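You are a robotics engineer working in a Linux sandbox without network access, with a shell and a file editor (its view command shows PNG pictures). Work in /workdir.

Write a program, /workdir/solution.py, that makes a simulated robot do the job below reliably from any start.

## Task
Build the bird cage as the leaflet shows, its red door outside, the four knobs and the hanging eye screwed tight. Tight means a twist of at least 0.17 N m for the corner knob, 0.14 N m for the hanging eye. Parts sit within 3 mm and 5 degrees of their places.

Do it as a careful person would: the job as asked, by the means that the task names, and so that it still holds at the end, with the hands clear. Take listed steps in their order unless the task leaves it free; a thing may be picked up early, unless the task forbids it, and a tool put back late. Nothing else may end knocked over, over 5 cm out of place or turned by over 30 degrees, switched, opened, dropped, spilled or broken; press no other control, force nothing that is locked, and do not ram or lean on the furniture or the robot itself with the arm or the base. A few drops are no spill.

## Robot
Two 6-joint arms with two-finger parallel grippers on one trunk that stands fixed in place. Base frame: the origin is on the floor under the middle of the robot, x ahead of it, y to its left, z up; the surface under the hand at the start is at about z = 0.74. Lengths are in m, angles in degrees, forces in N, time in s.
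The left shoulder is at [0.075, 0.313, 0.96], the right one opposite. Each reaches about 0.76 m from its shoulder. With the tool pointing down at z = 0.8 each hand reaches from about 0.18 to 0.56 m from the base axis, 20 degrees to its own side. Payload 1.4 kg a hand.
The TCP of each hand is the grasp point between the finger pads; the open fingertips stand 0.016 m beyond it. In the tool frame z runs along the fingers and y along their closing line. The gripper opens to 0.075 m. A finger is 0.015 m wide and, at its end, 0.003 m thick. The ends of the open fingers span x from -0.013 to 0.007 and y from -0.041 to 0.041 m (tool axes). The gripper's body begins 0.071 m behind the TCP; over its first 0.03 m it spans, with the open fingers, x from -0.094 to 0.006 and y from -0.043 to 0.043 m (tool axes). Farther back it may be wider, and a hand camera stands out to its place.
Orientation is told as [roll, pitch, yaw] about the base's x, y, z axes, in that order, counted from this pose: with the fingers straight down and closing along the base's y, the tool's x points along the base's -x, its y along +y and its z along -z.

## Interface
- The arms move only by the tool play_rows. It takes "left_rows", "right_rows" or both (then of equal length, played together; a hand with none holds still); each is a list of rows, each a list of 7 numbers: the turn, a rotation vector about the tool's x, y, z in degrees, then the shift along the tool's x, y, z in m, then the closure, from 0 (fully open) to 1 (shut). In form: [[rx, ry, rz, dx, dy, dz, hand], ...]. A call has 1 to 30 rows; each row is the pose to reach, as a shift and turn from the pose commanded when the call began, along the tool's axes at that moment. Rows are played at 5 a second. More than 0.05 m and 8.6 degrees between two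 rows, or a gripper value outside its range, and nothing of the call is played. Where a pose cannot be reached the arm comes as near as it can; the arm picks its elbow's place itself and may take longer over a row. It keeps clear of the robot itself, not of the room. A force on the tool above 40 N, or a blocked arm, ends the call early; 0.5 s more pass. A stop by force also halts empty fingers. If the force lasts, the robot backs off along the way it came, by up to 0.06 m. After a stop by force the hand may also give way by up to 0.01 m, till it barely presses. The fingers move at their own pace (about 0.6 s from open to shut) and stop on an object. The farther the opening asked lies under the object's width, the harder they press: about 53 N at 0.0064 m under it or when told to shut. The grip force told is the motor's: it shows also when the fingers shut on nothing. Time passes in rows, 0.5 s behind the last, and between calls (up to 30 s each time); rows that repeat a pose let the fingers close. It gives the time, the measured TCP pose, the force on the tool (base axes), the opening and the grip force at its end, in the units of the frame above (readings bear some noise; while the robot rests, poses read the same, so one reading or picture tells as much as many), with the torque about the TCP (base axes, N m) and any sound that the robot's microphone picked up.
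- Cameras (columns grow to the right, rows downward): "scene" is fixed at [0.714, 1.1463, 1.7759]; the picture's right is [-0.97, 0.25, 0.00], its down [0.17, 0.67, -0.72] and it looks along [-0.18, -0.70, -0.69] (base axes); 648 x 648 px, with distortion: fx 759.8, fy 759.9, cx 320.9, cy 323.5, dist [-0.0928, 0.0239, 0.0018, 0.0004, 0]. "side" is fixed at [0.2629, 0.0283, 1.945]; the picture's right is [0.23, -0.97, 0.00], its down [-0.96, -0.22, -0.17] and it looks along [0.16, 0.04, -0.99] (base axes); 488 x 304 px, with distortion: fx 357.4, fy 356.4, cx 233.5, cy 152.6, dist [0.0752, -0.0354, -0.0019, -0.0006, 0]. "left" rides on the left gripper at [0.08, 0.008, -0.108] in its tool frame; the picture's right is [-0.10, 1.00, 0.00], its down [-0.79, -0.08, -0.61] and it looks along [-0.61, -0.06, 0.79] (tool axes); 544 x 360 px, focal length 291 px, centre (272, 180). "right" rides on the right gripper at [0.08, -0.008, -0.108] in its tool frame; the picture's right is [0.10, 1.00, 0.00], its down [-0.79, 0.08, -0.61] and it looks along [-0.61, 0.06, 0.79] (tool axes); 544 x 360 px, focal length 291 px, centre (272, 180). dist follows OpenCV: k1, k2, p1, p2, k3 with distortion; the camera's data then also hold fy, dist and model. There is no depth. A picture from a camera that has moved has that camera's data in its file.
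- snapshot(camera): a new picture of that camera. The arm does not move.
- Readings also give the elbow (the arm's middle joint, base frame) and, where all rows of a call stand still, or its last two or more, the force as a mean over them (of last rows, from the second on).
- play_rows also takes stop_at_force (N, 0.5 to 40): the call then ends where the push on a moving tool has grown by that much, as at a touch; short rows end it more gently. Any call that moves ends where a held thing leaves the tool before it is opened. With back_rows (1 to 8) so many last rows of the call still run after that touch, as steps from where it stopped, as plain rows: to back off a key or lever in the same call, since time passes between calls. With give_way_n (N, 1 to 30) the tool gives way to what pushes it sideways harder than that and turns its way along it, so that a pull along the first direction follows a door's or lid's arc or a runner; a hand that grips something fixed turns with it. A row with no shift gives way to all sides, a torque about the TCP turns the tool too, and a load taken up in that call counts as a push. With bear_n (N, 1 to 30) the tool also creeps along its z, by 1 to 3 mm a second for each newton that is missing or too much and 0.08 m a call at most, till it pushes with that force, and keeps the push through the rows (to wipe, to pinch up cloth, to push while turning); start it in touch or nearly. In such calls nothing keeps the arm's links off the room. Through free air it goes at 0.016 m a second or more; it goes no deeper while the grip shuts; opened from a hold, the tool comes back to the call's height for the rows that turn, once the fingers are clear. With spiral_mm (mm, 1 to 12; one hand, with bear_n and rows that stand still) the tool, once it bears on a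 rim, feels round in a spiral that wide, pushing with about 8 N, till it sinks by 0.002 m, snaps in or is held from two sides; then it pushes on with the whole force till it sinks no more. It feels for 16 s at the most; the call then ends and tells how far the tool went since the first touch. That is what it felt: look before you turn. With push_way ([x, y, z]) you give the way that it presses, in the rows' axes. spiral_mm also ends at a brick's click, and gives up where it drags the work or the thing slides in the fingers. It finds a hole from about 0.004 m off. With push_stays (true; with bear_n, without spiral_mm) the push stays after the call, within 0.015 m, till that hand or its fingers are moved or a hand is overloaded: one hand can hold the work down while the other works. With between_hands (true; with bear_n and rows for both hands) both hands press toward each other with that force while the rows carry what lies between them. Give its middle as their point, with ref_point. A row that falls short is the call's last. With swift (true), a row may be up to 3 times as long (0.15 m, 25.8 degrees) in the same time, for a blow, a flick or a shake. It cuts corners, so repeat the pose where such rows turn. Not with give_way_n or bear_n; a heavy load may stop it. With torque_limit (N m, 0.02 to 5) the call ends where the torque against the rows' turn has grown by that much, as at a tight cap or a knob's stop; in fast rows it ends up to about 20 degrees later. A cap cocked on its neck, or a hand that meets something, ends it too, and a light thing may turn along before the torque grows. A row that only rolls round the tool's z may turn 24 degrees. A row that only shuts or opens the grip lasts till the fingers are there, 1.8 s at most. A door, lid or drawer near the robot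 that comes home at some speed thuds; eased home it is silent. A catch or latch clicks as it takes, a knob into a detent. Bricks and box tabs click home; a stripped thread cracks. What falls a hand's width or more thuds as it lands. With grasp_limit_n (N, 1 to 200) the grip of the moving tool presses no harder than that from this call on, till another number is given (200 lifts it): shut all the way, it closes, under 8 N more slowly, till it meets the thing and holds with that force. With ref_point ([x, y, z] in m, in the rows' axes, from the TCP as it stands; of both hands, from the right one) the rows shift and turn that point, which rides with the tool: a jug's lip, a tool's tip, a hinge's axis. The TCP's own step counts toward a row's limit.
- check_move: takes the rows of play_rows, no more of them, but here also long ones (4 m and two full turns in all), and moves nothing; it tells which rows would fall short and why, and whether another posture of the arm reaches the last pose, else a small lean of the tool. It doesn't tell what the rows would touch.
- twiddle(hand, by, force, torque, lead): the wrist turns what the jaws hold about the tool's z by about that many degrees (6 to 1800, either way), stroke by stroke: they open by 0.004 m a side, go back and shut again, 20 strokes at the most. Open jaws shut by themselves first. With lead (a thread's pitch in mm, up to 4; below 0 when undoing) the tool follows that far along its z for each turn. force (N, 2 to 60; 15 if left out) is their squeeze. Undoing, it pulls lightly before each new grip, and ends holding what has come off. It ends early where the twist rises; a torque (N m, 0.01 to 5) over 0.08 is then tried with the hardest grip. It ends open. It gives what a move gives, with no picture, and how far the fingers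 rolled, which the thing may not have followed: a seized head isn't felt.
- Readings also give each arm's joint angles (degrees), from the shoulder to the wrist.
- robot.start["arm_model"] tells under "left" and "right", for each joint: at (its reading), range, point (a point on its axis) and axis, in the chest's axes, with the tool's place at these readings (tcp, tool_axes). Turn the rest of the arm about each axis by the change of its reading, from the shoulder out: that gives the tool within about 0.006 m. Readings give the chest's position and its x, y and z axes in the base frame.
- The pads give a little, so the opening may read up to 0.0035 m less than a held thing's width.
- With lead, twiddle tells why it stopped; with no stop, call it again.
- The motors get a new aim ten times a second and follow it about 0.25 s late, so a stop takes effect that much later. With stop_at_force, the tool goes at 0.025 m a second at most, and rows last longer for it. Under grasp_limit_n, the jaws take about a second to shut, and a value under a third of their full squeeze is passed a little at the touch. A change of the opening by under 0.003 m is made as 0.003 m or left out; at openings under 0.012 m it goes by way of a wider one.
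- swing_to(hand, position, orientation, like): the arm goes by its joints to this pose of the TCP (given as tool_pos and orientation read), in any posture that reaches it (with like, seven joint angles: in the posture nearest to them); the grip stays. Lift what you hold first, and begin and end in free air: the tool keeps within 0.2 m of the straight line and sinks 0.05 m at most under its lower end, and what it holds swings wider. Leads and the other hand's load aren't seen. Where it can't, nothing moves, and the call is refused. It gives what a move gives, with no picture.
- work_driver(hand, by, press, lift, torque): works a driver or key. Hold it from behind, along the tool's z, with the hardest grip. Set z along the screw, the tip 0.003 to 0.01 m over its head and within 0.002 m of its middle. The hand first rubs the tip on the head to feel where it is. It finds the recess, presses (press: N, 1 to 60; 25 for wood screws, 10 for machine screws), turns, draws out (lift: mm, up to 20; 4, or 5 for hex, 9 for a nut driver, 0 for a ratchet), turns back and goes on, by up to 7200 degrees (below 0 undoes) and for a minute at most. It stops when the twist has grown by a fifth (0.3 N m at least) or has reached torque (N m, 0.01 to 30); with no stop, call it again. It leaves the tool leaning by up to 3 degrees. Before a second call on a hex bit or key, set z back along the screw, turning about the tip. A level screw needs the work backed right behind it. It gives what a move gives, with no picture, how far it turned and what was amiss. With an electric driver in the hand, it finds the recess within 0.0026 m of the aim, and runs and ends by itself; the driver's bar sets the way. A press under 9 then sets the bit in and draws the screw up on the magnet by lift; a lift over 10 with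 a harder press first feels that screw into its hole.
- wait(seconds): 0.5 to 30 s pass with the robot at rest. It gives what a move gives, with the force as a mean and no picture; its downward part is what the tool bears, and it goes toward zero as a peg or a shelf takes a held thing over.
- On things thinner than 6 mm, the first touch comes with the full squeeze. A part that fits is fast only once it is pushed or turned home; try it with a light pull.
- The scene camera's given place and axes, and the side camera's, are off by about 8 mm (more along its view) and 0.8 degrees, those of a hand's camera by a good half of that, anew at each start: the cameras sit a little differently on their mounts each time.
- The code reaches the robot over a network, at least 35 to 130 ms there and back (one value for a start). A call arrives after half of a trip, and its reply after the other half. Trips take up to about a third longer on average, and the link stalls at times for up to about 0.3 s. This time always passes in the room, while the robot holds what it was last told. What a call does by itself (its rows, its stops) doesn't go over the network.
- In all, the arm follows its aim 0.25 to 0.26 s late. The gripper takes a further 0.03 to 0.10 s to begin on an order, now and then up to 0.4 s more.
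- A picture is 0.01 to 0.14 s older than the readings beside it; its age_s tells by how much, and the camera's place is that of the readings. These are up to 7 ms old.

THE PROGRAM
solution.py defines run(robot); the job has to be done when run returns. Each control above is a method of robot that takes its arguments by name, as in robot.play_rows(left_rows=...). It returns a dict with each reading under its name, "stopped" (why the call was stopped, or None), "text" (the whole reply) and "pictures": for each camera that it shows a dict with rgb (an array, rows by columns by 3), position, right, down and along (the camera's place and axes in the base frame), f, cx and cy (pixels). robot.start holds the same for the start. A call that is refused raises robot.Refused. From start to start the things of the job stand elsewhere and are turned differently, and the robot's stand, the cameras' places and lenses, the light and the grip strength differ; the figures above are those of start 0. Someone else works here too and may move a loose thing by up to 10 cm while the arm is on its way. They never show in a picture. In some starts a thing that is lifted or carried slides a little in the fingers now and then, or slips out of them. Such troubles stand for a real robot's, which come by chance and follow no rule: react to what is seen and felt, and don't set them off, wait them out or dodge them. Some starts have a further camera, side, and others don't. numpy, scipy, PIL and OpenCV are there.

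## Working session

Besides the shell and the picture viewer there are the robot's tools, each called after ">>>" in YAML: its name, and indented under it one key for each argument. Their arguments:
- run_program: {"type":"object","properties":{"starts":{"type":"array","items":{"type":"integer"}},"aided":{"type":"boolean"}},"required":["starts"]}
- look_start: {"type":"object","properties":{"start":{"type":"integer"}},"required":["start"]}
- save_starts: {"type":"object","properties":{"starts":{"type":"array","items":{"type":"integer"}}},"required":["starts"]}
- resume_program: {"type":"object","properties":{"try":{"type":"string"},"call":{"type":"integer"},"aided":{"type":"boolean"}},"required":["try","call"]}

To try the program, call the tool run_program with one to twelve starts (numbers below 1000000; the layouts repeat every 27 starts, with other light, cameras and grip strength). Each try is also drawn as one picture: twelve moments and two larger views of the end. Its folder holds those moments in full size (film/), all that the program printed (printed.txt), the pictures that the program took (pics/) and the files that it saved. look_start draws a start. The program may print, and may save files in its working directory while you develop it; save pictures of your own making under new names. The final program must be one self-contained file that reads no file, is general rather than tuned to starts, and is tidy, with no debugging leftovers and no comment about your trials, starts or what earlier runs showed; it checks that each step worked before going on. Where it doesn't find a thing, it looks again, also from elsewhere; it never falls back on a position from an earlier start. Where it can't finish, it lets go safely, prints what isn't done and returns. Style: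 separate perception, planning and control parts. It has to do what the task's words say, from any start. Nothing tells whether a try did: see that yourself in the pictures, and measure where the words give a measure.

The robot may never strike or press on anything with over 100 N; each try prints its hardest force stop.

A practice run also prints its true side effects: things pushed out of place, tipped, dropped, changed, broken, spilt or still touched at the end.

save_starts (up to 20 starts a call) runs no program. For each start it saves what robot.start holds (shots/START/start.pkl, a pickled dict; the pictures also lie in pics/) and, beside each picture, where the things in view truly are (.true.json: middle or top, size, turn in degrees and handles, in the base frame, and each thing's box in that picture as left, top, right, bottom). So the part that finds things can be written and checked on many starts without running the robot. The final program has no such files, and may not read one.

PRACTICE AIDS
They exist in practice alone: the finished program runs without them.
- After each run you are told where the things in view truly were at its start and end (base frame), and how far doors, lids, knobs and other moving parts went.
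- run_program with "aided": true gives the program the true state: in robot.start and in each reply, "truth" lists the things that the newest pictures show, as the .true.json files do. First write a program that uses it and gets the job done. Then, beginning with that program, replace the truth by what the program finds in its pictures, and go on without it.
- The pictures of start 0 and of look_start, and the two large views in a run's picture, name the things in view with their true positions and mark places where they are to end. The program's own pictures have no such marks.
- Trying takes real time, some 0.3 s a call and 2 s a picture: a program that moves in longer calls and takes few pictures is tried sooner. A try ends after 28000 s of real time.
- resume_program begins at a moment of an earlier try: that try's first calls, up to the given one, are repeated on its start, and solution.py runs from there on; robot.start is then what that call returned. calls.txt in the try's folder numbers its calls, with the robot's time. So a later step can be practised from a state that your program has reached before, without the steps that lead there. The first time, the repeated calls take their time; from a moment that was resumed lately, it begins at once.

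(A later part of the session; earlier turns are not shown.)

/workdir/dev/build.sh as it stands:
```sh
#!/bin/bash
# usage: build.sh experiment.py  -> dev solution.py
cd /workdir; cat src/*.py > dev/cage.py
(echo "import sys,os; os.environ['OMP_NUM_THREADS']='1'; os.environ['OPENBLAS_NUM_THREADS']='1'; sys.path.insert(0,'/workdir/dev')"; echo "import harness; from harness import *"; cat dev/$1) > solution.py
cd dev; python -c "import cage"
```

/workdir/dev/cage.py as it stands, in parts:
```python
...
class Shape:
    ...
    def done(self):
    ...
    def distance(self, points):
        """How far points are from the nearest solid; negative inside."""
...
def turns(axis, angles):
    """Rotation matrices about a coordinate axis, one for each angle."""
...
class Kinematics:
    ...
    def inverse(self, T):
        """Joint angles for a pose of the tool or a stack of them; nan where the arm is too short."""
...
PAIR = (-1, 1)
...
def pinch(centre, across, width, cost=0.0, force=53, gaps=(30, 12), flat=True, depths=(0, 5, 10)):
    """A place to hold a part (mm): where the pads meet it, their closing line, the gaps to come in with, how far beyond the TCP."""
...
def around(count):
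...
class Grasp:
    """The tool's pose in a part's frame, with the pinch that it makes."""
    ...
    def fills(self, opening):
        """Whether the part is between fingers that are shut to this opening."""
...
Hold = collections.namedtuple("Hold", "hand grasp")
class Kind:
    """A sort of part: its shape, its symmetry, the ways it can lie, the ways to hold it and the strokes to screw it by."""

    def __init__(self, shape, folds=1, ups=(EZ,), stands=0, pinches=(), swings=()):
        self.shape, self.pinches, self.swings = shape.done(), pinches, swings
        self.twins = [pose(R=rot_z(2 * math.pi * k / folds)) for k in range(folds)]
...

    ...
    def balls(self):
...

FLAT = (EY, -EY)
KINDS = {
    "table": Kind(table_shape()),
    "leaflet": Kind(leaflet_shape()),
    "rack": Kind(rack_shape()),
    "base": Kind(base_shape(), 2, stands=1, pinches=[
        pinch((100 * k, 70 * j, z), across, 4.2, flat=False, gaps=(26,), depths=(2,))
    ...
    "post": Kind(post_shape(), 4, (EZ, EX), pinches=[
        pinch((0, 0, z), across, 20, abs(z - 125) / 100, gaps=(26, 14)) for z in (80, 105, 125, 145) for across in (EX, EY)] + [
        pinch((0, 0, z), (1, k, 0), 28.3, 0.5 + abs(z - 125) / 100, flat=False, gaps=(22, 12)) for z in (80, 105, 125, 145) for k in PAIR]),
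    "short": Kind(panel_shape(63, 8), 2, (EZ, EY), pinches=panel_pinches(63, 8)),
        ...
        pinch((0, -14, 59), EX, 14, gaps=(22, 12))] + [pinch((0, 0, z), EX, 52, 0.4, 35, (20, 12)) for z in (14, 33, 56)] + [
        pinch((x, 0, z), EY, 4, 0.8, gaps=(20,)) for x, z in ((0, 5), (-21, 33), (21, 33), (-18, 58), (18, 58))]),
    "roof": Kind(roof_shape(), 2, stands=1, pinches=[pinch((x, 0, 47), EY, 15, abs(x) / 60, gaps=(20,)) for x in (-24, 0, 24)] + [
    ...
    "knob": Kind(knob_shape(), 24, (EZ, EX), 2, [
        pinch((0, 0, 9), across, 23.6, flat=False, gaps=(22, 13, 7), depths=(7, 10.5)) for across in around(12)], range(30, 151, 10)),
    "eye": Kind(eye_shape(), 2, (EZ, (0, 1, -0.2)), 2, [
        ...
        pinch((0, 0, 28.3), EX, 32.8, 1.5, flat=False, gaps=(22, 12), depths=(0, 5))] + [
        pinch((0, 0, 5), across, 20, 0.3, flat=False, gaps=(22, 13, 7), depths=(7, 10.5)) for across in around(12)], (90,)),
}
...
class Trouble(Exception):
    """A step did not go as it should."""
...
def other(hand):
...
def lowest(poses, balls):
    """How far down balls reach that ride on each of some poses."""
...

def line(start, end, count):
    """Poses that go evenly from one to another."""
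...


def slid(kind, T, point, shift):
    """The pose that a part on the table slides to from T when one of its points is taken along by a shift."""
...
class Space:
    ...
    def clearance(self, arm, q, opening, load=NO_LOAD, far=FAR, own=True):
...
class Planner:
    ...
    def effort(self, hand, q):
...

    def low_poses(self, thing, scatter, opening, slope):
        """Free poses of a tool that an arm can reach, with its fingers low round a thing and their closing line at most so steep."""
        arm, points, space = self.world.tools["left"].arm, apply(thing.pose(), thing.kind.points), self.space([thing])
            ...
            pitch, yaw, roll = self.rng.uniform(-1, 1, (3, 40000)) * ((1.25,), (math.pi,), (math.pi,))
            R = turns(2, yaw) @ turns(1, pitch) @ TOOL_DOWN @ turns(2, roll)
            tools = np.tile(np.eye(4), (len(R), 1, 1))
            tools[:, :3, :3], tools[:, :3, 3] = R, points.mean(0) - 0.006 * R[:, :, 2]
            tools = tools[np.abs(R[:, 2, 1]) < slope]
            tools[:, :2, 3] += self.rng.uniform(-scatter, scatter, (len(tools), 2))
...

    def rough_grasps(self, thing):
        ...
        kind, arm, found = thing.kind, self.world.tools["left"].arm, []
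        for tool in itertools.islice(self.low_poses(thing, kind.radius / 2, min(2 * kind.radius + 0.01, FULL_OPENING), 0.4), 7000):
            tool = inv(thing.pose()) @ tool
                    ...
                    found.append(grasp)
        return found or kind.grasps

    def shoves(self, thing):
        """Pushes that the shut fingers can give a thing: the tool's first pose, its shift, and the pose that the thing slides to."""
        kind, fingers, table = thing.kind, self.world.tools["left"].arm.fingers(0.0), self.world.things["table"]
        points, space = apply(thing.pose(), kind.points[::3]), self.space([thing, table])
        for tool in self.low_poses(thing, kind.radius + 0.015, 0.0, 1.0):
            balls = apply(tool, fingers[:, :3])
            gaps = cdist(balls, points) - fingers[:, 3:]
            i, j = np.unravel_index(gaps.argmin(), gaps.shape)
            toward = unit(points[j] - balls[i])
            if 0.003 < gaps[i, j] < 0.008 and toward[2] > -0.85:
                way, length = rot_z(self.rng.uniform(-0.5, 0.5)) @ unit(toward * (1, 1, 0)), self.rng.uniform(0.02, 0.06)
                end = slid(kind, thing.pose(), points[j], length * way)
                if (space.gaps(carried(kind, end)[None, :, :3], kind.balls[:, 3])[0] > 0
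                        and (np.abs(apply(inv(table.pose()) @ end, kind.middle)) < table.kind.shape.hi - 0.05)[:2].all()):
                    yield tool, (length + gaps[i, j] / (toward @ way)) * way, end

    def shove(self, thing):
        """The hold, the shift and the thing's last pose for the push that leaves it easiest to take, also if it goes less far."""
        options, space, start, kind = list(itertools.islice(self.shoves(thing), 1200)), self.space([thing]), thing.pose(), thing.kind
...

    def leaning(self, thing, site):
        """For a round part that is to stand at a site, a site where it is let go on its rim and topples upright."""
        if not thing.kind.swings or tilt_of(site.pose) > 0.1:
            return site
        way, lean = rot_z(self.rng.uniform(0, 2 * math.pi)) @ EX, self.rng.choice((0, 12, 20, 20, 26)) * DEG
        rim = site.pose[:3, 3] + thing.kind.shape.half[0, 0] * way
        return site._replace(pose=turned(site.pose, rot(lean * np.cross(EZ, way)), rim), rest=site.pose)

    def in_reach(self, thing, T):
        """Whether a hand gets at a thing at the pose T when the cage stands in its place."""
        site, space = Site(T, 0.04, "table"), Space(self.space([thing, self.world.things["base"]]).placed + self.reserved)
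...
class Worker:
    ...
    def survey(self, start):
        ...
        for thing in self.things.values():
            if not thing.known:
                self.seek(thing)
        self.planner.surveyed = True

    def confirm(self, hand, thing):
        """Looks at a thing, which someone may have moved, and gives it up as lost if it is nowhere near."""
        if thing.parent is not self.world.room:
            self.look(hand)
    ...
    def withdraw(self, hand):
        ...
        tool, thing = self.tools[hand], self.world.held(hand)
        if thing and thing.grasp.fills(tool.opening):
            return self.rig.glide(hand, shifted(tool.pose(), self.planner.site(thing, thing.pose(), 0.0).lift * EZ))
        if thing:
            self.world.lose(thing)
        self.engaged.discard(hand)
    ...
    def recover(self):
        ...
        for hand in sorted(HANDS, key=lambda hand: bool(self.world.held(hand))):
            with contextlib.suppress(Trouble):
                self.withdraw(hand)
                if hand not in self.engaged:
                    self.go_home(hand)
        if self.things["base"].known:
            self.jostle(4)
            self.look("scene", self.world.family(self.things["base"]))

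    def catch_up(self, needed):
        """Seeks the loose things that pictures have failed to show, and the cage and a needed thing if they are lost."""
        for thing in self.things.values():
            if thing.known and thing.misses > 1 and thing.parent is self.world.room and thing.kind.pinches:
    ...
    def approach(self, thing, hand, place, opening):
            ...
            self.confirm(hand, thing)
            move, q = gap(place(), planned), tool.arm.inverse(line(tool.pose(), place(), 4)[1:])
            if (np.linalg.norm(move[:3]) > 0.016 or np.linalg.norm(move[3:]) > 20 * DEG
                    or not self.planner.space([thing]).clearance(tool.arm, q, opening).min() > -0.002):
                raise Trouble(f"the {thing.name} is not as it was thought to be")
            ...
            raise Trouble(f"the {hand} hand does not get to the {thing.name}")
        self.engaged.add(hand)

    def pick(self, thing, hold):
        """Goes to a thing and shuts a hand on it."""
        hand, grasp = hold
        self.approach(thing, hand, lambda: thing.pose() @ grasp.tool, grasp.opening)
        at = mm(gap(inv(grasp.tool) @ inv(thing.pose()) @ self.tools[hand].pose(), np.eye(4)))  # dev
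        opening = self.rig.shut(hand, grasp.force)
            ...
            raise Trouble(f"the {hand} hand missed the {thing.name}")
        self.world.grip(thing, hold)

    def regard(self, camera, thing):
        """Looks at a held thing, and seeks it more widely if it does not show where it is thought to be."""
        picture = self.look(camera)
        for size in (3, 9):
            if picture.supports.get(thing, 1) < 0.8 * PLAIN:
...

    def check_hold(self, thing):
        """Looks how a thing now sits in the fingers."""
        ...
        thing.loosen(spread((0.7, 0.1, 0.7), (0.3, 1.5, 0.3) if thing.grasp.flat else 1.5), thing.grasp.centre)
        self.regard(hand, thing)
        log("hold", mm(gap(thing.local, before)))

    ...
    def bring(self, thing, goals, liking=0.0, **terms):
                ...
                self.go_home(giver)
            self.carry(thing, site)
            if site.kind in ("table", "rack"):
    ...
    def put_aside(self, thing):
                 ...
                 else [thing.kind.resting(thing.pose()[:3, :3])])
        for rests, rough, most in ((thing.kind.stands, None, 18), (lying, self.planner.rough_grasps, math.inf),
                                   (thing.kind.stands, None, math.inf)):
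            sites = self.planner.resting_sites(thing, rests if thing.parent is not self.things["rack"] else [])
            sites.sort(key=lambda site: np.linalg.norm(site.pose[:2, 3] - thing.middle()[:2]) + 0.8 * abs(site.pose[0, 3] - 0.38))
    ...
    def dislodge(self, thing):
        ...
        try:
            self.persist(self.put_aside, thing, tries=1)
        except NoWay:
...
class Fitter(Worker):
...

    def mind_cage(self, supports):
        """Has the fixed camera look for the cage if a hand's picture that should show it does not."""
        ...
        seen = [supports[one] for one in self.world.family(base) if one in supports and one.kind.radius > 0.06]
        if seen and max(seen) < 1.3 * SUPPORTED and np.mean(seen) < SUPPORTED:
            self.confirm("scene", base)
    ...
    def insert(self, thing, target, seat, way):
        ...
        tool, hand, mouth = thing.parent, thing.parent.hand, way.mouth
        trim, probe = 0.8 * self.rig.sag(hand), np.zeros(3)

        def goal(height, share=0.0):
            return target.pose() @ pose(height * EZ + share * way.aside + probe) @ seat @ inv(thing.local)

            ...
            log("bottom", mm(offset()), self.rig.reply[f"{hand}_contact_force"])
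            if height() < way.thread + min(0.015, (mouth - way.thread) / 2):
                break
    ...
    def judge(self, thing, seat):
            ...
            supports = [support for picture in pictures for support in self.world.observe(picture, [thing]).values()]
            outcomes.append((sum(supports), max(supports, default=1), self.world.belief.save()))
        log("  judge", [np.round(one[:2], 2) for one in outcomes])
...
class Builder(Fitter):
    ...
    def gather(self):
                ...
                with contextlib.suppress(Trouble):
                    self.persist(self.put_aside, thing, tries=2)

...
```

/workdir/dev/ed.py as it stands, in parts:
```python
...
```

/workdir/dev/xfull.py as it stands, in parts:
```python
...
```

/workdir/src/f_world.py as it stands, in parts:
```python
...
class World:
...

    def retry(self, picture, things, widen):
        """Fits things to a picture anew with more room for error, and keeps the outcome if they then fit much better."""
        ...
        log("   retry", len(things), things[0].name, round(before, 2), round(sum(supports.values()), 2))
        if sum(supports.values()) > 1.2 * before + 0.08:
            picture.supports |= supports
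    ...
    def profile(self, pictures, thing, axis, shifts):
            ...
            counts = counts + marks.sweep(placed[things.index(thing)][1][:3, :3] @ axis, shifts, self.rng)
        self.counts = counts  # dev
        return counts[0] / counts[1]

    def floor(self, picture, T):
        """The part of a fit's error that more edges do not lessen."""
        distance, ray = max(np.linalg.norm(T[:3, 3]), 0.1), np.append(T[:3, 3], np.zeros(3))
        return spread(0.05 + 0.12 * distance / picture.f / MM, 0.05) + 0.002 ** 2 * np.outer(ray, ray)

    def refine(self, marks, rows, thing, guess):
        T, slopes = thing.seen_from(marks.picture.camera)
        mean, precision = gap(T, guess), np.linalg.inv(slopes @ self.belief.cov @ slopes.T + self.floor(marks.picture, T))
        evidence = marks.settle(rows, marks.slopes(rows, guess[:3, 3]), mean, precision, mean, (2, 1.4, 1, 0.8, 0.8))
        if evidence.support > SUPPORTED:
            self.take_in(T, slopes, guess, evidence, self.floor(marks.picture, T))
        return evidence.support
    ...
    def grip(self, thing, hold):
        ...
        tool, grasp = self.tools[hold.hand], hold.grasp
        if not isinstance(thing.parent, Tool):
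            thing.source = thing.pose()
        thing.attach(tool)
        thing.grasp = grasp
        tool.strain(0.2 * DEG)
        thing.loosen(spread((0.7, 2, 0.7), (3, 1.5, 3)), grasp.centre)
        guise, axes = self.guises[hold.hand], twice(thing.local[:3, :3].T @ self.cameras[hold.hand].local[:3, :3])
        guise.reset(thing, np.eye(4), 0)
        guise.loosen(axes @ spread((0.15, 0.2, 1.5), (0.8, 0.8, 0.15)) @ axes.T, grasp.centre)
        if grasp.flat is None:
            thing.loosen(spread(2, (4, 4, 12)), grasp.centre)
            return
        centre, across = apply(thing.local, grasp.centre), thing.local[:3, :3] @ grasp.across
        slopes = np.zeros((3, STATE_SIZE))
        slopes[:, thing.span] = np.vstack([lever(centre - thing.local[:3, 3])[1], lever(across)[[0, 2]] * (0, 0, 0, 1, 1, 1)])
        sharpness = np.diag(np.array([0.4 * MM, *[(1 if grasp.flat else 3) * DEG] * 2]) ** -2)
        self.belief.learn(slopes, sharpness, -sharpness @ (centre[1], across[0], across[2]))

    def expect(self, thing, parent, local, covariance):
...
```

```bash
cd /workdir/dev; cat retr.py; python retr.py 040 041 2>&1 | tail -50 | cut -c1-200
```

```text
import re,glob,sys,collections,numpy as np
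tot=collections.Counter()
for d in sorted(sum((glob.glob(f'/workdir/runs/{p}*') for p in sys.argv[1:]),[])):
    L=[l for l in open(d+'/log.txt') if not l.startswith('    see')]
    holder=None;prev=None;acc=[]
    for i,l in enumerate(L):
        m=re.match(r'\[(\d+)\]    retry 1 (.*) ([\d.]+) ([\d.]+)$',l)
        if m: acc.append((m.group(1),m.group(2),float(m.group(3)),float(m.group(4))))
        m=re.match(r'\[(\d+)\]     (left|right) (\S+) ERR \[([^\]]*)\] tilt e(\S+) t(\S+) yaw e(\S+) t(\S+)',l)
        if m:
            if i+1<len(L) and re.match(r'\[\d+\] hold',L[i+1]): holder=m.group(2)
            e=np.linalg.norm([float(x) for x in m.group(4).split()]); t=abs(float(m.group(5))-float(m.group(6)))
            mine=[a for a in acc if a[0]==m.group(1)]; ok=[a for a in mine if a[3]>1.2*a[2]+.08]
            role='H' if holder==m.group(2) else 'W'
            if mine: tot[role,bool(ok)]+=1
            if ok and prev: print(d.split('/')[-1][:3]+d.split('start')[1],m.group(1),role,ok[0][1].split()[0],ok[0][2],ok[-1][3],f'{prev[0]:.0f}/{prev[1]:.0f}>{e:.0f}/{t:.0f}',end=' | ')
            prev=(e,t); acc=[]
print();print(tot)
04054 196 H cup 0.22 0.5 9/2>4/0 | 04054 560 W doorway 0.11 0.51 9/1>3/0 | 04054 563 W doorway 0.16 0.49 2/0>1/1 | 04054 568 W doorway 0.25 0.52 1/1>2/0 | 04054 571 W doorway 0.16 0.5 2/0>1/0 | 04056 
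Counter({('W', False): 72, ('H', False): 56, ('W', True): 15, ('H', True): 12})
```

```bash
cd /workdir/dev; python retr.py 040 041 2>&1 | tr '|' '\n' | cut -c1-80
```

```text
04054 196 H cup 0.22 0.5 9/2>4/0 
 04054 560 W doorway 0.11 0.51 9/1>3/0 
 04054 563 W doorway 0.16 0.49 2/0>1/1 
 04054 568 W doorway 0.25 0.52 1/1>2/0 
 04054 571 W doorway 0.16 0.5 2/0>1/0 
 04056 202 H cup 0.24 0.5 4/1>1/0 
 04056 372 W post 0.18 0.38 2/0>3/0 
 04068 227 W cup 0.21 0.36 2/0>2/2 
 04069 149 H tray 0.19 0.32 1/0>1/0 
 04074 655 H roof 0.26 0.5 1/0>2/0 
 04079 596 H door 0.2 0.33 1/0>22/3 
 04079 598 H door 0.19 0.34 22/3>8/1 
 04079 642 H door 0.19 0.57 9/0>4/1 
 04079 649 H door 0.15 0.57 7/0>2/0 
 041107 233 W cup 0.19 0.35 1/1>11/19 
 04154 375 W post 0.23 0.38 2/0>6/0 
 04154 378 W post 0.25 0.39 4/1>6/2 
 04185 196 H tray 0.07 0.4 4/1>0/0 
 04192 291 H perch 0.23 0.51 3/0>1/0 
 04192 330 W perch 0.13 0.73 1/1>1/0 
 04192 400 W post 0.08 0.56 2/0>1/0 
 04192 454 W post 0.26 0.49 17/1>18/1 
 04192 458 H post 0.22 0.48 19/2>28/1 
 04192 463 W post 0.02 0.55 31/1>20/0 
 04192 472 W post 0.04 0.14 19/0>20/4 
 04195 174 W tray 0.17 0.46 3/0>4/0 
 04195 705 H door 0.2 0.51 6/0>1/1 
 
Counter({('W', False): 72, ('H', False): 56, ('W', True): 15, ('H', True): 12})
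```

```bash
cd /workdir/dev; cp -r ../src ../tmp/src_bak_043; cat > e1.py <<'EOF'
from ed import *
# ---- perception
sub('f_world','''    def retry(self, picture, things, widen):''','''    def retry(self, picture, things, widen, enough=0.0):''')
sub('f_world','''> 1.2 * before + 0.08:''','''> max(1.2 * before + 0.08, enough):''')
sub('f_world','''        self.counts = counts  # dev
        return counts[0] / counts[1]
''','''        self.counts = counts  # dev
        return counts[0] / counts[1]

    def slide(self, picture, thing, axis, least, most):
        """Seeks a thing along one of its axes, since its edges along that axis fit as well when it has slid."""
        shifts = np.arange(least, most, 0.5 * MM)
        shares = self.profile([picture], thing, axis, shifts)
        shift = shifts[shares.argmax()]
        if abs(shift) > 0.004 and shares.max() > max(0.2, 2.5 * shares[np.abs(shifts) < 0.002].max()):
            log("SLID", thing.name, axis, round(shift * 1000, 1), round(shares.max(), 2))
            thing.local = thing.local @ pose(shift * axis)
            thing.loosen(np.pad(0.002 ** 2 * np.outer(*[thing.local[:3, :3] @ axis] * 2), (0, 3)))
            picture.supports |= self.observe(picture, self.family(thing))
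''')
sub('f_world','''        centre, across = apply(thing.local, grasp.centre), thing.local[:3, :3] @ grasp.across
        slopes''','''        centre, across = apply(thing.local, grasp.centre), thing.local[:3, :3] @ grasp.across
        if abs(across[1]) < math.cos(12 * DEG):
            thing.local = turned(thing.local, align(across, np.sign(across[1]) * EY), centre)
            thing.loosen(spread((2.5, 10, 2.5), (3, 6, 3)), grasp.centre)
            across = EY
        slopes''')
# ---- planning
sub('h_plan','''def line(start, end, count):''','''def astray(T, planned, distance, angle):
    move = gap(T, planned)
    return np.linalg.norm(move[:3]) > distance or np.linalg.norm(move[3:]) > angle


def line(start, end, count):''')
between('h_plan','''    def leaning(self, thing, site):''','''    def in_reach(''','''    def leaning(self, thing, site):
        """For a small part that is to stand at a site, a site where it is let go on an edge and topples into place."""
        kind = thing.kind
        if not kind.leans or tilt_of(site.pose) > tilt_of(kind.stands[0]) + 0.1:
            return site
        T = turned(site.pose, rot(self.rng.choice(kind.leans) * DEG * rot_z(self.rng.uniform(0, 2 * math.pi)) @ EX), site.pose[:3, 3])
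        foot = kind.points[(kind.points @ T[2, :3]).argmin()]
        return site._replace(pose=shifted(T, (*apply(site.pose, foot)[:2], TABLE_Z) - apply(T, foot)), rest=site.pose)

''')
sub('h_plan','''    def low_poses(self, thing, scatter, opening, slope):
        """Free poses of a tool that an arm can reach, with its fingers low round a thing and their closing line at most so steep."""''',
'''    def low_poses(self, thing, scatter, opening, flattest, steepest):
        """Free poses of a tool that an arm can reach, with its fingers low round a thing and their closing line at such a slope."""''')
sub('h_plan','''tools = tools[np.abs(R[:, 2, 1]) < slope]''','''tools = tools[(flattest < np.abs(R[:, 2, 1])) & (np.abs(R[:, 2, 1]) < steepest)]''')
sub('h_plan','''FULL_OPENING), 0.4), 7000)''','''FULL_OPENING), 0, 0.4), 7000)''')
sub('h_plan','''kind.radius + 0.015, 0.0, 1.0)''','''kind.radius + 0.015, 0.0, 0, 1)''')
sub('h_plan','''        return found or kind.grasps

''','''        return found or kind.grasps

    def scoops(self, thing):
        """Grasps that take a flat thing by a raised edge, with one finger under it; the pads then turn it square."""
        kind, opening, found = thing.kind, 0.03, []
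        fingers = self.world.tools["left"].arm.fingers(opening)
        for tool in itertools.islice(self.low_poses(thing, kind.radius, opening, 0.75, 1), 30000):
            tool = inv(thing.pose()) @ tool
            x, y, z = apply(inv(tool), kind.points).T
            swept = (x < 0.007) & (x > 0.88 * z - 0.0185) & (z < 0.016)
            bitten, askew = swept & (z < 0.008), math.acos(min(abs(tool[1, 1]), 1))
            if askew < 40 * DEG and bitten.sum() > 12 and np.ptp(kind.points[swept, 1]) < 0.005 and np.abs(y[swept]).max() < opening / 2:
                room = (kind.shape.distance(apply(tool, fingers[:, :3])) - fingers[:, 3]).min()
                if room > 0.002:
                    cost = 3 * askew + 2 * math.exp(-room / 0.004) + 20 / bitten.sum()
                    found.append(Grasp(tool, pinch(kind.points[bitten].mean(0) * (1, 0, 1) / MM, EY, 4), opening, cost))
        log("scoops", len(found))
        return found or kind.grasps

''')
# ---- kit
sub('e_kit','''stands=0, pinches=(), swings=()):
        self.shape, self.pinches, self.swings = shape.done(), pinches, swings''','''stands=0, pinches=(), swings=(), leans=()):
        self.shape, self.pinches, self.swings, self.leans = shape.done(), pinches, swings, leans''')
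sub('e_kit','''the ways it can lie, the ways to hold it and the strokes to screw it by."""''','''the ways it can lie and be held, the strokes to screw it by, the leans it rights."""''')
sub('e_kit','''        pinch((0, 0, z), across, 20, abs(z - 125) / 100, gaps=(26, 14)) for z in (80, 105, 125, 145) for across in (EX, EY)] + [
        pinch((0, 0, z), (1, k, 0), 28.3, 0.5 + abs(z - 125) / 100, flat=False, gaps=(22, 12)) for z in (80, 105, 125, 145) for k in PAIR]),''',
'''        pinch((0, 0, z), across, 20, cost, gaps=(26, 14)) for z, cost in ((80, 0.4), (105, 0), (125, 0.1), (145, 1.5)) for across in (EX, EY)]),''')
sub('e_kit','''(-18, 58), (18, 58))]),''','''(-18, 58), (18, 58))],
        leans=(0, 0, 15, 25, 35)),''')
sub('e_kit','''for across in around(12)], range(30, 151, 10)),''','''for across in around(12)], range(30, 151, 10), LEANS),''')
sub('e_kit','''for across in around(12)], (90,)),''','''for across in around(12)], (90,), LEANS),''')
sub('e_kit','''FLAT = (EY, -EY)
''','''FLAT, LEANS = (EY, -EY), (0, 12, 20, 20, 26)
''')
# ---- worker
between('j_job','''        if thing and thing.grasp.fills(tool.opening):
            return self.rig.glide''','''        if thing:
            self.world.lose(thing)''','''        if thing and not thing.grasp.fills(tool.opening) and self.rig.shut(hand, thing.grasp.force) > 0.002:
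            hold = pinch(thing.grasp.centre / MM, thing.local[1, :3], tool.opening / MM, force=thing.grasp.force, flat=None)
            self.world.grip(thing, Hold(hand, Grasp(inv(thing.local), hold, tool.opening + 0.02, 0.0)))
        if thing and thing.grasp.fills(tool.opening):
            return self.rig.glide(hand, shifted(tool.pose(), self.planner.site(thing, thing.pose(), 0.0).lift * EZ))
''')
sub('j_job','''            self.look("scene", self.world.family(self.things["base"]))

''','''            self.track_cage(self.look("scene", self.world.family(self.things["base"])))

    def track_cage(self, picture):
        for axis in (EX, EY):
            self.world.slide(picture, self.things["base"], axis, -0.035, 0.035)

''')
sub('j_job','''        """Seeks the loose things that pictures have failed to show, and the cage and a needed thing if they are lost."""
''','''        """Seeks the things that pictures have failed to show or that are lost and needed, and frees the hands of any other."""
''')
sub('j_job','''            if not thing.known:
                self.seek(thing)

    def persist''','''            if not thing.known:
                self.seek(thing)
        for hand in HANDS:
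            if self.world.held(hand) not in (None, needed):
                self.put_aside(self.world.held(hand))

    def persist''')
sub('j_job','''            move, q = gap(place(), planned), tool.arm.inverse(line(tool.pose(), place(), 4)[1:])
            if (np.linalg.norm(move[:3]) > 0.016 or np.linalg.norm(move[3:]) > 20 * DEG
                    or not self.planner.space([thing]).clearance(tool.arm, q, opening).min() > -0.002):''','''            q = tool.arm.inverse(line(tool.pose(), place(), 4)[1:])
            if astray(place(), planned, 0.016, 20 * DEG) or not self.planner.space([thing]).clearance(tool.arm, q, opening).min() > -0.002:''')
sub('j_job','''        self.engaged.add(hand)

    def pick(self, thing, hold):
        """Goes to a thing and shuts a hand on it."""
        hand, grasp = hold
        self.approach(''','''        self.engaged.add(hand)
        return trim

    def pick(self, thing, hold, lift=0.0):
        """Goes to a thing, shuts a hand on it and lifts it."""
        hand, grasp = hold
        trim = self.approach(''')
sub('j_job','''        self.world.grip(thing, hold)

    def regard''','''        self.world.grip(thing, hold)
        if lift:
            self.rig.glide(hand, shifted(self.tools[hand].pose(), lift * EZ), trim=trim)

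    def regard''')
between('j_job','''        picture = self.look(camera)
        for size in (3, 9):''','''    def check_hold(''','''        picture, tip = self.look(camera), 0.7 if thing.grasp.flat else 3
        for size in (3, 9):
            if picture.supports.get(thing, 1) < 0.8 * PLAIN:
                self.world.retry(picture, [thing], lambda: (thing.parent.strain(0.7 * DEG), thing.loosen(
                    spread((size, 0.5, size), (tip, 1.5 * size, tip)), thing.grasp.centre)), 1.27 * PLAIN)
        log("   ", camera, round(picture.supports.get(thing, -1), 2), tru(self, thing))
        return picture

''')
sub('j_job','''        self.regard(hand, thing)
        log("hold"''','''        picture = self.regard(hand, thing)
        if thing.kind is KINDS["post"]:
            self.world.slide(picture, thing, EZ, -0.035, 0.003)
        log("hold"''')
between('j_job','''            if not isinstance(thing.parent, Tool):
                lift = self''','''            self.carry(thing, site)''','''            if not isinstance(thing.parent, Tool):
                self.pick(thing, hold, self.planner.site(thing, thing.pose()).lift)
                self.check_hold(thing)
            elif thing.parent.hand != hold.hand:
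                giver, opening = thing.parent.hand, thing.grasp.opening
                self.pick(thing, hold)
                self.let_go(giver, opening)
                self.go_home(giver)
            if astray(inv(thing.local), hold.grasp.tool, 0.012, 15 * DEG):
                raise Trouble(f"the {thing.name} does not sit in the fingers as planned")
''')
between('j_job','''        for rests, rough, most in ((''','''            sites = self.planner.resting_sites(thing, rests''','''        makeshifts = [self.planner.rough_grasps] + [self.planner.scoops] * (thing.name == "door")
        for rests, rough, most in [(thing.kind.stands, None, 18), *((lying, one, math.inf) for one in makeshifts),
                                   (thing.kind.stands, None, math.inf)]:
''')
sub('j_job','''self.persist(self.put_aside, thing, tries=1)''','''self.persist(self.put_aside, thing, tries=2)''')
# ---- fitter
between('k_fit','''    def mind_cage(self, supports):''','''        if seen and max''','''    def mind_cage(self, picture):
        """Has the fixed camera look for the cage if a hand's picture that should show it does not."""
        self.track_cage(picture)
        base, supports = self.things["base"], picture.supports
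        seen = [supports[one] for one in self.world.family(base) if one in supports and one.kind.radius > 0.06]
''')
sub('k_fit','''        trim, probe = 0.8 * self.rig.sag(hand), np.zeros(3)

        def goal(height, share=0.0):
''','''        trim, probe, planned = 0.8 * self.rig.sag(hand), np.zeros(3), target.pose() @ seat @ inv(thing.local)

        def goal(height, share=0.0):
            if astray(target.pose() @ seat @ inv(thing.local), planned, 0.014, (7 if thing.kind.radius > 0.05 else 15) * DEG):
                raise Trouble(f"the {thing.name} or its seat has moved")
''')
sub('k_fit','''min(0.015, (mouth - way.thread) / 2)''','''min(0.0045, (mouth - way.thread) / 2)''')
sub('k_fit','''            outcomes.append((sum(supports), max''','''            level = self.world.profile(pictures, thing, EZ, np.zeros(1))[0]
            outcomes.append((sum(supports) + level, max''')
sub('l_job','''                with contextlib.suppress(Trouble):
                    self.persist(self.put_aside, thing, tries=2)

    def clear_spot''','''                with contextlib.suppress(Trouble):
                    self.persist(self.put_aside, thing, tries=3)

    def clear_spot''')
EOF
python e1.py && ./build.sh xfull.py; cat fake.py; cat ../src/a_geom.py | grep -n "def \|^[A-Z]"
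```

```text
"""plans the whole job offline from survey checkpoints: fake.py run ..."""
from lay import *
OUT=[]
cage.checkpoint=lambda *a:0; cage.mm=mm; cage.show=show; cage.tru=lambda *a:''
def lg(*a):
    if a[0]=='carriage': OUT.append(f'c{a[1]:.1f}')
    if a[0]=='shove': OUT.append('SHOVE '+' '.join(map(str,a[1:])))
    if a[0]=='site': OUT.append(f'{a[1]}')
    if a[0]=='route' and (a[3].count('>')!=1 or a[2]>7) and a[3]!='NONE': OUT.append(f'{a[1]} {a[2]} {a[3]}')
cage.log=lg
class Fake(Builder):
    def rake(s,thing):
        h,shift,end=s.planner.shove(thing); thing.local=end
    def bring(s,thing,goals,liking=0.0,**k):
        if k.get('makeshifts'): OUT.append('(rough)')
        try: legs=s.planner.route(thing,goals,liking,**k)
        except NoWay:
            s.__class__=Builder; dump((s,thing,goals,liking),f'/tmp/nr_{s.tag}_{thing.name.replace(" ","")}.pkl'); s.__class__=Fake
            raise
        site=legs[-1][1]; thing.reset(s.world.room,site.pose if site.rest is None else site.rest,ON_TABLE); return site
    def insert(s,thing,target,seat,way): thing.reset(target,pose(way.thread*EZ)@seat,ON_TABLE)
    def place_base(s,base,spot):
        holds,way=s.planner.carriage(base,[spot@t for t in base.kind.twins]); base.reset(s.world.room,spot,ON_TABLE)
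        OUT.append('B'+' '.join(f"{h.hand[0]}{(h.grasp.centre*100).round().astype(int)}p{math.degrees(math.acos(-h.grasp.tool[2,2])):.0f}" for h in holds)+f' up{(way[1][2,3]-way[0][2,3])*1e3:.0f}')
    def catch_up(s,t):
        if not t.known: raise Trouble('unknown '+t.name)
    def recover(s): pass
    def go_home(s,h): pass
    def seek(s,t): raise Trouble('unknown '+t.name)
    def persist(s,step,thing,*a,tries=5):
        try: Builder.persist(s,step,thing,*a,tries=tries)
        except Trouble as t:
            if tries<3: raise
            OUT.append('FAIL '+thing.name); thing.known=False
    def tighten(s,thing,seat):
        h,a,sw=s.planner.strokes(thing,s.things['base'].pose()@seat); s.sw.append(f"{h.hand[0]}{sw/DEG:.0f}"); thing.local=seat
if __name__=='__main__':
  import re
  for k in sys.argv[1:]:
    w=load(int(k)); w.__class__=Fake; w.sw=[]; OUT.clear(); t0=time.time(); w.planner.reserved=[]; w.planner.surveyed=True
    try: w.lay_out(); w.assemble()
    except Trouble as t: OUT.append('STOP '+str(t))
    print(k,f'{time.time()-t0:.0f}s',' '.join(w.sw),'|',re.sub(r'\[-?\d+,-?\d+,-?\d+\]','',';'.join(OUT).replace('>seat','').replace("'",'').replace('knob ','k').replace('>table','>T')),flush=True)
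3:Parts of the program: geometry (frames, the kit's shapes, the arms), perception (edge fitting of
21:MM = 0.001
22:DEG = math.pi / 180
23:TABLE_Z = 0.74
24:EX, EY, EZ = np.eye(3)
25:HANDS = ("left", "right")
28:def unit(v):
32:def rot_x(a):
37:def rot_y(a):
42:def rot_z(a):
47:def skew(v):
51:def rot(vector):
55:def rotvec(R):
63:def pose(p=(0, 0, 0), R=None):
71:def flat_pose(x, y, yaw, z=TABLE_Z):
75:def inv(T):
79:def apply(T, points):
83:def shifted(T, offset):
88:def turned(T, R, about):
93:def nudge(T, d):
98:def gap(T, U):
103:def lever(arm):
108:def twice(R):
113:def spread(shift, turn):
118:def yaw_of(T):
122:def tilt_of(T):
126:def wrap(a, period=2 * math.pi):
130:def align(a, b):
```

```bash
cd /workdir/dev; python - <<'EOF'
s=open('fake.py').read()
s=s.replace("""        site=legs[-1][1]; thing.reset""","""        def put(hand,q): t=s.tools[hand]; t.read(t.readings_at(q),.004)
        if k.get('makeshifts')==s.planner.scoops and not isinstance(thing.parent,Tool):
            h=legs[0][0]; arm=s.tools[h.hand].arm; T=thing.pose()@h.grasp.tool; put(h.hand,arm.inverse(T)); s.world.grip(thing,h); put(h.hand,arm.inverse(shifted(T,.03*EZ)))
            OUT.append(f'SCOOP {T[:3,3]*1e3} c{h.grasp.cost:.1f} at {h.grasp.centre*1e3} '+mm(gap(inv(thing.local),h.grasp.tool)))
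            if astray(inv(thing.local),h.grasp.tool,.012,15*DEG): raise Trouble('squared')
        if isinstance(thing.parent,Tool): h=thing.parent.hand; put(h,home(s.tools[h].arm)); OUT.append(show(legs)+f' lean {np.linalg.norm(gap(legs[0][1].pose,legs[0][1].rest)[3:])/DEG if legs[0][1].rest is not None else 0:.0f}')
        site=legs[-1][1]; thing.reset""")
s=s.replace("    if a[0]=='site'","    if a[0]=='scoops': OUT.append(f'scoops {a[1]}')\n    if a[0]=='site'")
open('fake.py','w').write(s)
EOF
(timeout 550 python t2.py 15 4 14 & timeout 550 python t2.py 24 7 25 & wait) 2>&1 | cut -c1-900
```

```text
24 8s (rough);(rough);scoops 275;door 8.3 lp57>table;SCOOP [711.75 396.36 765.7 ] c1.9 at [19.06  0.   59.65] [0.2 -2.6 2.0 | 13.9 0.1 -19.0];lp65>table lean 25;door 6.5 lp90>air rp30>seat
7 4s (rough);door 9.1 lp41>table;door 8.0 lp67>air rp30>seat
25 7s (rough);(rough);scoops 119;door 8.7 lp59>table;SCOOP [710.76 398.42 765.47] c2.5 at [23.05  0.   52.56] [2.2 -3.6 0.5 | -15.0 0.1 -31.7];lp51>table lean 35;door 6.4 lp78>air rp15>seat
15 15s (rough);(rough);scoops 1;(rough);(rough);scoops 4;SHOVE 1002 0.2 lp48>table [-37.46  28.56   0.  ] [-37.7 19.4 0.0 | 0.0 -0.0 -38.4];(rough);door 9.9 lp49>table;door 6.4 lp72>air rp15>seat
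4 5s (rough);door 9.1 lp47>table;door 7.2 lp71>air rp15>seat
14 5s (rough);door 11.1 lp56>table;door 8.3 lp90>air rp30>seat
```

```bash
cd /workdir/dev; cat > t5.py <<'EOF'
from fake import *
for k in range(27):
    w=load(k); d=w.things['door']; T=d.pose(); up=T[:3,2]
    if d.middle()[0]>.62 or abs(d.middle()[1])>.55: print(k,(d.middle()*1e3).round(),'top dir',round(math.degrees(math.atan2(up[1],up[0]))),'tilt',round(tilt_of(T)/DEG),'table',(w.things['table'].pose()[:2,3]*1e3).round(), 'dist',round(np.hypot(d.middle()[0]-.06,abs(d.middle()[1])-.3),3))
EOF
python t5.py; cat lay.py | head -30; sed -n 1,60p ../src/c_arm.py
```

```text
0 [566. 566. 752.] top dir 53 tilt 69 table [632. 165.] dist 0.572
1 [340. 603. 744.] top dir -157 tilt 69 table [636. 113.] dist 0.413
3 [439. 601. 744.] top dir -136 tilt 69 table [630.  68.] dist 0.483
4 [701. 350. 744.] top dir -41 tilt 69 table [582.  64.] dist 0.643
7 [682. 378. 744.] top dir -54 tilt 69 table [587.  67.] dist 0.627
8 [306. 602. 744.] top dir 90 tilt 69 table [584. 116.] dist 0.39
11 [422. 606. 744.] top dir 120 tilt 69 table [681. 112.] dist 0.474
14 [709. 304. 744.] top dir 108 tilt 69 table [583.  65.] dist 0.649
15 [730. 457. 744.] top dir 60 tilt 69 table [628. 164.] dist 0.688
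18 [661. 446. 744.] top dir -112 tilt 69 table [633.   8.] dist 0.618
20 [484. 575. 744.] top dir 100 tilt 69 table [581.  62.] dist 0.506
21 [652. 451. 752.] top dir -117 tilt 69 table [635.  17.] dist 0.611
24 [739. 385. 744.] top dir 111 tilt 69 table [632. 120.] dist 0.685
25 [736. 382. 744.] top dir 91 tilt 69 table [630. 115.] dist 0.681
26 [595. 649. 744.] top dir -68 tilt 69 table [631. 119.] dist 0.638
from env import *
cage.checkpoint=lambda *a:0; cage.mm=mm; cage.show=show; cage.tru=lambda *a:''; cage.log=lambda *a:0
def layouts():
    o={}
    for d in sorted(glob.glob('/workdir/runs/0[3-9]*')):
        if d.split('/')[-1][:3]<'034' or not os.path.exists(d+'/log.txt'): continue
        l=[x for x in open(d+'/log.txt') if 'CHECKPOINT survey' in x]
        if l: o[int(d.split('start')[-1])%27]=(d,int(l[0][1:].split(']')[0]))
    return dict(sorted(o.items()))
def load(k):
    d,n=layouts()[k]; w=upgrade(undump(f'{d}/ck/{n}.pkl')); w.tag=k; return w
if __name__=='__main__':
    for k,(d,n) in layouts().items():
        w=load(k)
        print(k,d.split('/')[-1],' '.join((f"{t.name[0]}({t.middle()[0]*1e3:.0f},{t.middle()[1]*1e3:.0f},{math.degrees(math.atan2(t.pose()[1,2],t.pose()[0,2])):.0f}{'' if tilt_of(t.pose())>1 else 'U'})" if t.known else t.name+'?') for t in w.world.all('knob')+w.world.all('eye')))

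# ---------------------------------------------------------------------------- geometry: the arms

LIMITS = np.array([[-148, 173], [-88, 118], [2, 175], [-88, 88], [2, 178], [-118, 118]]) * DEG
UPPER_ARM, FOREARM, WRIST_LINK = 0.264, np.array([-0.06, 0, 0.245]), 0.0741
WRIST_TO_TCP = np.array([0.044, 0, 0.1663])
TOOL_DOWN = np.diag([-1.0, 1.0, -1.0])
FULL_OPENING = 0.075
# A finger's profile in mm: z, x of the straight edge, x of the flared edge, thickness, pad's setback.
FINGER = np.array([
    (13.8, 6.6, -5.4, 2.5, 0.2), (10.8, 6.5, -7.7, 3.3, 0.15), (5.8, 6.4, -12.4, 4.2, 0.15), (-2.2, 6.4, -19.8, 5.65, 0.35),
    (-12.2, 6.5, -28.2, 7.4, 0.9), (-22.2, 6.7, -37.1, 11.4, 1.5), (-32.2, 6.7, -44.8, 15.55, 1.8),
    (-44.2, 6.8, -53.5, 20.6, 1.9), (-56.0, 6.8, -88.0, 24.0, 1.9)])
# The links' masses: link, centre of mass, kg.
MASSES = ((1, (0, 0, 0.13), 0.6), (2, (-0.05, 0, 0.12), 0.6), (3, (0, 0, 0.04), 0.35), (5, (0, 0, 0), 0.35),
          (6, (-0.04, 0, -0.11), 0.7))


def tool_axes(pitch, yaw, roll=0.0):
    """The tool leaning by pitch from straight down toward the heading yaw, rolled about its fingers."""
    return rot_z(yaw) @ rot_y(-pitch) @ TOOL_DOWN @ rot_z(roll)


def turns(axis, angles):
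    """Rotation matrices about a coordinate axis, one for each angle."""
    R, i, j = np.zeros((len(angles), 3, 3)), (axis + 1) % 3, (axis + 2) % 3
    R[:, axis, axis], R[:, i, i], R[:, j, j] = 1, np.cos(angles), np.cos(angles)
    R[:, j, i], R[:, i, j] = np.sin(angles), -np.sin(angles)
    return R


def chain(a, b, radius, count):
    return [(*p, radius) for p in np.linspace(a, b, count)]


class Kinematics:
    """One arm's joints, and its links as balls."""

    def __init__(self, hand):
        self.side = 1 if hand == "left" else -1
        self.foot = pose((0.06, 0.3 * self.side, 0.96))
        self.mount = pose((0.0797, 0.0077 * self.side, -0.1085), Rotation.from_matrix([
            (-0.0975 * self.side, -0.787, -0.6092), (0.9952, -0.077 * self.side, -0.0597 * self.side),
            (0, -0.6121, 0.7907)]).as_matrix())
        body = [(x, y, -84, 20) for x in (-77, -44, -11) for y in (-27, 0, 27)] + [(-44, 0, z, 31) for z in (-118, -145, -172)]
        body += [(-82, 0, -110, 16), (88, 8 * self.side, -118, 19)] + chain((-8, 0, -121), (70, 7 * self.side, -119), 7, 8)
        links = [(1, chain((0, 0, 60), (0, 0, 264), 47, 5)), (2, chain((-45, 0, 30), (-60, 0, 215), 38, 6)),
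                 (3, [(0, -12, 0, 36), (0, 12, 0, 36), (-52, 0, 30, 26), (-60, 0, 72, 36)]), (6, body)]
        self.link = np.concatenate([np.full(len(balls), link) for link, balls in links])
        self.balls = np.vstack([balls for _, balls in links]) * MM
        finger = []
        for z in (12.8, 9.5, 5.8, 1.5, -4, -11, -20, -31, -44, -57):
            front, back, thick = (np.interp(-z, -FINGER[:, 0], FINGER[:, k]) for k in (1, 2, 3))
            count = int((front - back) / max(thick, 5)) + 1
            finger += chain((front - thick / 2, thick / 2, z), (back + thick / 2, thick / 2, z), thick / 2, count)
        self.finger = np.array(finger + [(-6, 12, -72, 13), (-44, 12, -72, 13), (-80, 12, -72, 13)]) * MM

    def frames(self, q):
        """For rows of joint angles, the axes and origins of the six links and the tool."""
        q = np.atleast_2d(q)
```

```bash
cd /workdir/dev; sed -n 60,138p ../src/c_arm.py | grep -n "def inverse" -A32; cat > t6.py <<'EOF'
from fake import *
w=load(15); P=w.planner; arm=w.tools['left'].arm; print(arm.foot[:3,3], w.tools['left'].errors[0]/DEG)
palm=arm.balls[arm.link==6]
for roll in (-90,-70,70,90):
  for pitch in (50,55,60,65,69):
    o=[]
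    for dy in (-20,0,20):
        r=np.arange(.55,.8,.002); T=np.array([pose((.06+x*math.cos(.25),.3+x*math.sin(.25),.762),tool_axes(pitch*DEG,.25+dy*DEG,roll*DEG)) for x in r])
        q=arm.inverse(T); e=P.effort('left',q); ok=np.flatnonzero(np.isfinite(e)); o.append(f'{r[ok[-1]]:.3f}' if len(ok) else '-')
        if dy==0 and len(ok): qq=q[ok[-1]]/DEG
    print(roll,pitch,o,'palm',round((lowest(T[:1],palm)[0]-.74)*1e3),'finger',round((lowest(T[:1],arm.fingers(.03))[0]-.74)*1e3),qq.round())
EOF
python t6.py
```

```text
40:    def inverse(self, T):
41-        """Joint angles for a pose of the tool or a stack of them; nan where the arm is too short."""
42-        stack = inv(self.foot) @ T.reshape(-1, 4, 4)
43-        wrist = stack[:, :3, 3] - stack[:, :3, :3] @ WRIST_TO_TCP
44-        heading = np.arctan2(wrist[:, 1], wrist[:, 0])
45-        R = turns(2, -heading) @ stack[:, :3, :3]
46-        sway = np.arccos(np.clip(-self.side * R[:, 1, 2], -1, 1))
47-        lean = wrap(np.arctan2(R[:, 0, 2], R[:, 2, 2]) - 2.2) + 2.2
48-        rest = turns(0, self.side * sway) @ turns(1, -lean) @ R @ rot_x(-self.side * math.pi / 2)
49-        out = np.hypot(wrist[:, 0], wrist[:, 1]) - 0.02 - WRIST_LINK * np.sin(lean)
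50-        up, fore = wrist[:, 2] - WRIST_LINK * np.cos(lean), np.linalg.norm(FOREARM)
51-        cos = (out ** 2 + up ** 2 - UPPER_ARM ** 2 - fore ** 2) / (2 * UPPER_ARM * fore)
52-        bend = np.where(np.abs(cos) <= 1, np.arccos(np.clip(cos, -1, 1)), np.nan)
53-        shoulder = np.arctan2(out, up) - np.arctan2(fore * np.sin(bend), UPPER_ARM + fore * np.cos(bend))
54-        elbow = bend + math.atan2(-FOREARM[0], FOREARM[2])
55-        q = np.stack([-self.side * heading, shoulder, elbow, lean - shoulder - elbow, sway,
56-                      np.arctan2(rest[:, 0, 2], rest[:, 0, 0])], 1)
57-        return q.reshape(T.shape[:-2] + (6,))
58-
59-    def fingers(self, opening):
60-        one = self.finger + (0, opening / 2, 0, 0)
61-        return np.vstack([one, one * (1, -1, 1, 1)])
62-
63-    def body(self, q, opening, extra=np.zeros((0, 4))):
64-        """The centres and radii of the balls of the links, the fingers and extra balls on the tool."""
65-        R, p = self.frames(q)
66-        balls = np.vstack([self.balls, self.fingers(opening), extra])
67-        link = np.concatenate([self.link, np.full(len(balls) - len(self.link), 6)])
68-        centres = np.empty((len(R), len(balls), 3))
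69-        for k in (1, 2, 3, 6):
70-            centres[:, link == k] = balls[link == k, :3] @ R[:, k].transpose(0, 2, 1) + p[:, k, None]
71-        return centres, balls[:, 3]
72-
[0.04 0.29 0.96] [ 1.    0.44 -0.68 -2.18  3.15 -5.84]
-90 50 ['0.662', '0.694', '0.702'] palm 35 finger 0 [-19.  89.  28.  14.  86.  87.]
-90 55 ['0.674', '0.704', '0.712'] palm 28 finger 0 [-19.  90.  29.   6.  86.  87.]
-90 60 ['0.682', '0.712', '0.720'] palm 21 finger 0 [-19.  91.  31.  -1.  86.  88.]
-90 65 ['0.688', '0.720', '0.726'] palm 13 finger 0 [-19.  95.  28.  -7.  86.  88.]
-90 69 ['0.692', '0.722', '0.730'] palm 7 finger 1 [-19.  96.  30. -14.  86.  88.]
-70 50 ['0.656', '0.684', '0.692'] palm 39 finger -1 [-19.  86.  30.  14.  87.  67.]
-70 55 ['0.668', '0.698', '0.704'] palm 32 finger -1 [-19.  89.  28.   9.  86.  67.]
-70 60 ['0.678', '0.708', '0.714'] palm 25 finger -1 [-19.  91.  28.   1.  86.  68.]
-70 65 ['0.686', '0.716', '0.722'] palm 18 finger 0 [-19.  93.  29.  -6.  86.  68.]
-70 69 ['0.690', '0.720', '0.726'] palm 10 finger 0 [-19.  94.  30. -12.  86.  68.]
70 50 ['0.692', '0.686', '0.658'] palm 39 finger -1 [-11.  88.  28.  15.  93. -68.]
70 55 ['0.704', '0.698', '0.670'] palm 32 finger -1 [-11.  89.  29.   8.  93. -68.]
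70 60 ['0.714', '0.708', '0.680'] palm 25 finger -1 [-11.  91.  29.   1.  93. -68.]
70 65 ['0.722', '0.716', '0.688'] palm 18 finger 0 [-11.  92.  29.  -6.  93. -68.]
70 69 ['0.726', '0.720', '0.692'] palm 12 finger 0 [-11.  94.  31. -13.  93. -69.]
90 50 ['0.702', '0.694', '0.664'] palm 35 finger 0 [-10.  88.  29.  13.  93. -87.]
90 55 ['0.712', '0.704', '0.674'] palm 28 finger 0 [-10.  90.  30.   6.  93. -88.]
90 60 ['0.720', '0.714', '0.684'] palm 21 finger 0 [-10.  92.  28.  -0.  93. -88.]
90 65 ['0.726', '0.720', '0.690'] palm 13 finger 0 [-10.  94.  29.  -8.  94. -88.]
90 69 ['0.730', '0.724', '0.692'] palm 7 finger 1 [-10.  97.  28. -13.  94. -89.]
```

```bash
cd /workdir/dev; cat > e2.py <<'EOF'
from ed import *
between('h_plan','''    def low_poses(self''','''            R = turns(2, yaw) @ turns(1, pitch)''','''    def low_poses(self, thing, scatter, opening, slopes, least_pitch=0.0, rounds=25):
        """Free poses of a tool that an arm can reach, with its fingers low round a thing and their closing line between two slopes."""
        arm, points, space = self.world.tools["left"].arm, apply(thing.pose(), thing.kind.points), self.space([thing])
        palm = arm.balls[arm.link == 6]
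        for _ in range(rounds):
            pitch, yaw, roll = self.rng.uniform((least_pitch, -math.pi, -math.pi), (1.25, math.pi, math.pi), (40000, 3)).T
''')
sub('h_plan','''tools[(flattest < np.abs(R[:, 2, 1])) & (np.abs(R[:, 2, 1]) < steepest)]''','''tools[np.digitize(np.abs(R[:, 2, 1]), slopes) == 1]''')
sub('h_plan','''FULL_OPENING), 0, 0.4), 7000)''','''FULL_OPENING), (0, 0.4)), 7000)''')
sub('h_plan','''kind.radius + 0.015, 0.0, 0, 1)''','''kind.radius + 0.015, 0.0, (0, 1))''')
sub('h_plan','''self.low_poses(thing, kind.radius, opening, 0.75, 1), 30000)''','''self.low_poses(thing, 0.8 * kind.radius, opening, (0.78, 1), 1.0, 60), 60000)''')
EOF
python e2.py && ./build.sh xfull.py; (timeout 550 python t2.py 15 15 26 & timeout 550 python t2.py 24 25 18 & wait) 2>&1 | cut -c1-900
```

```text
15 10s (rough);(rough);scoops 32;door 10.8 lp57>table;SCOOP [713.03 478.71 765.58] c3.2 at [23.98  0.   46.31] [4.7 -6.0 -1.1 | -19.9 0.2 -34.7];door 11.0 lp100>air rp58>table;lp100>air rp58>table lean 0;door 6.8 lp77>air rp30>seat
15 10s (rough);(rough);scoops 32;door 10.8 lp57>table;SCOOP [713.03 478.71 765.58] c3.2 at [23.98  0.   46.31] [4.7 -6.0 -1.1 | -19.9 0.2 -34.7];door 11.0 lp100>air rp58>table;lp100>air rp58>table lean 0;door 6.8 lp77>air rp30>seat
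26 4s (rough);door 12.3 lp32>table;door 7.0 lp102>air rp15>seat
24 16s (rough);(rough);scoops 2998;door 8.1 lp60>table;SCOOP [710.8  387.01 765.6 ] c1.8 at [21.28  0.   55.88] [0.5 -5.5 3.5 | 15.9 -0.0 -8.6];lp41>table lean 35;door 6.8 lp83>air rp30>seat
25 15s (rough);(rough);scoops 1481;door 8.3 lp59>table;SCOOP [712.25 394.1  765.58] c2.0 at [21.05  0.   55.72] [2.0 -5.3 2.7 | 12.4 0.0 -19.2];lp67>table lean 15;door 7.0 lp72>air rp15>seat
18 4s (rough);door 9.3 lp40>table;door 7.6 lp78>air rp15>seat
```

```bash
cd /workdir/dev; (timeout 570 python fake.py 0 1 2 3 4 5 6 7 8 9 10 11 12 > ../tmp/f1.txt 2>&1 & timeout 570 python fake.py 13 14 15 16 17 18 19 20 21 22 23 24 25 26 > ../tmp/f2.txt 2>&1 & wait); cat ../tmp/f1.txt ../tmp/f2.txt | python -c "
import sys,re
for l in sys.stdin:
    p=l.strip().split('|',1); print(p[0][:10], [x for x in p[-1].split(';') if re.search('post|FAIL|STOP|SHOVE|Error|Trace',x)])"
```

```text
0 75s l90  ['FAIL tray', 'FAIL tray', 'FAIL post 4']
1 59s r120 ['FAIL post 4']
2 80s l110 ['FAIL post 4']
3 64s r150 ['FAIL k2', 'FAIL post 4', 'FAIL k2']
4 54s r130 ['FAIL post 4']
5 21s l90  ['FAIL post 4']
6 19s r140 ['FAIL post 4']
7 103s r13 ['FAIL post 4']
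8 45s l90  ['FAIL post 4']
9 44s l100 ['FAIL k1', 'FAIL post 4', 'FAIL k1']
13 108s r1 ['FAIL k4', 'FAIL post 4', 'FAIL k4']
14 164s r1 ['FAIL post 4']
15 231s l9 ['FAIL post 4', 'SHOVE 1060 0.2 lp45>T [-34.07  20.17   0.  ] [-33.3 12.7 0.0 | 0.0 0.0 -31.2]']
16 21s r14 ['FAIL post 4']
17 28s r13 ['FAIL post 4']
```

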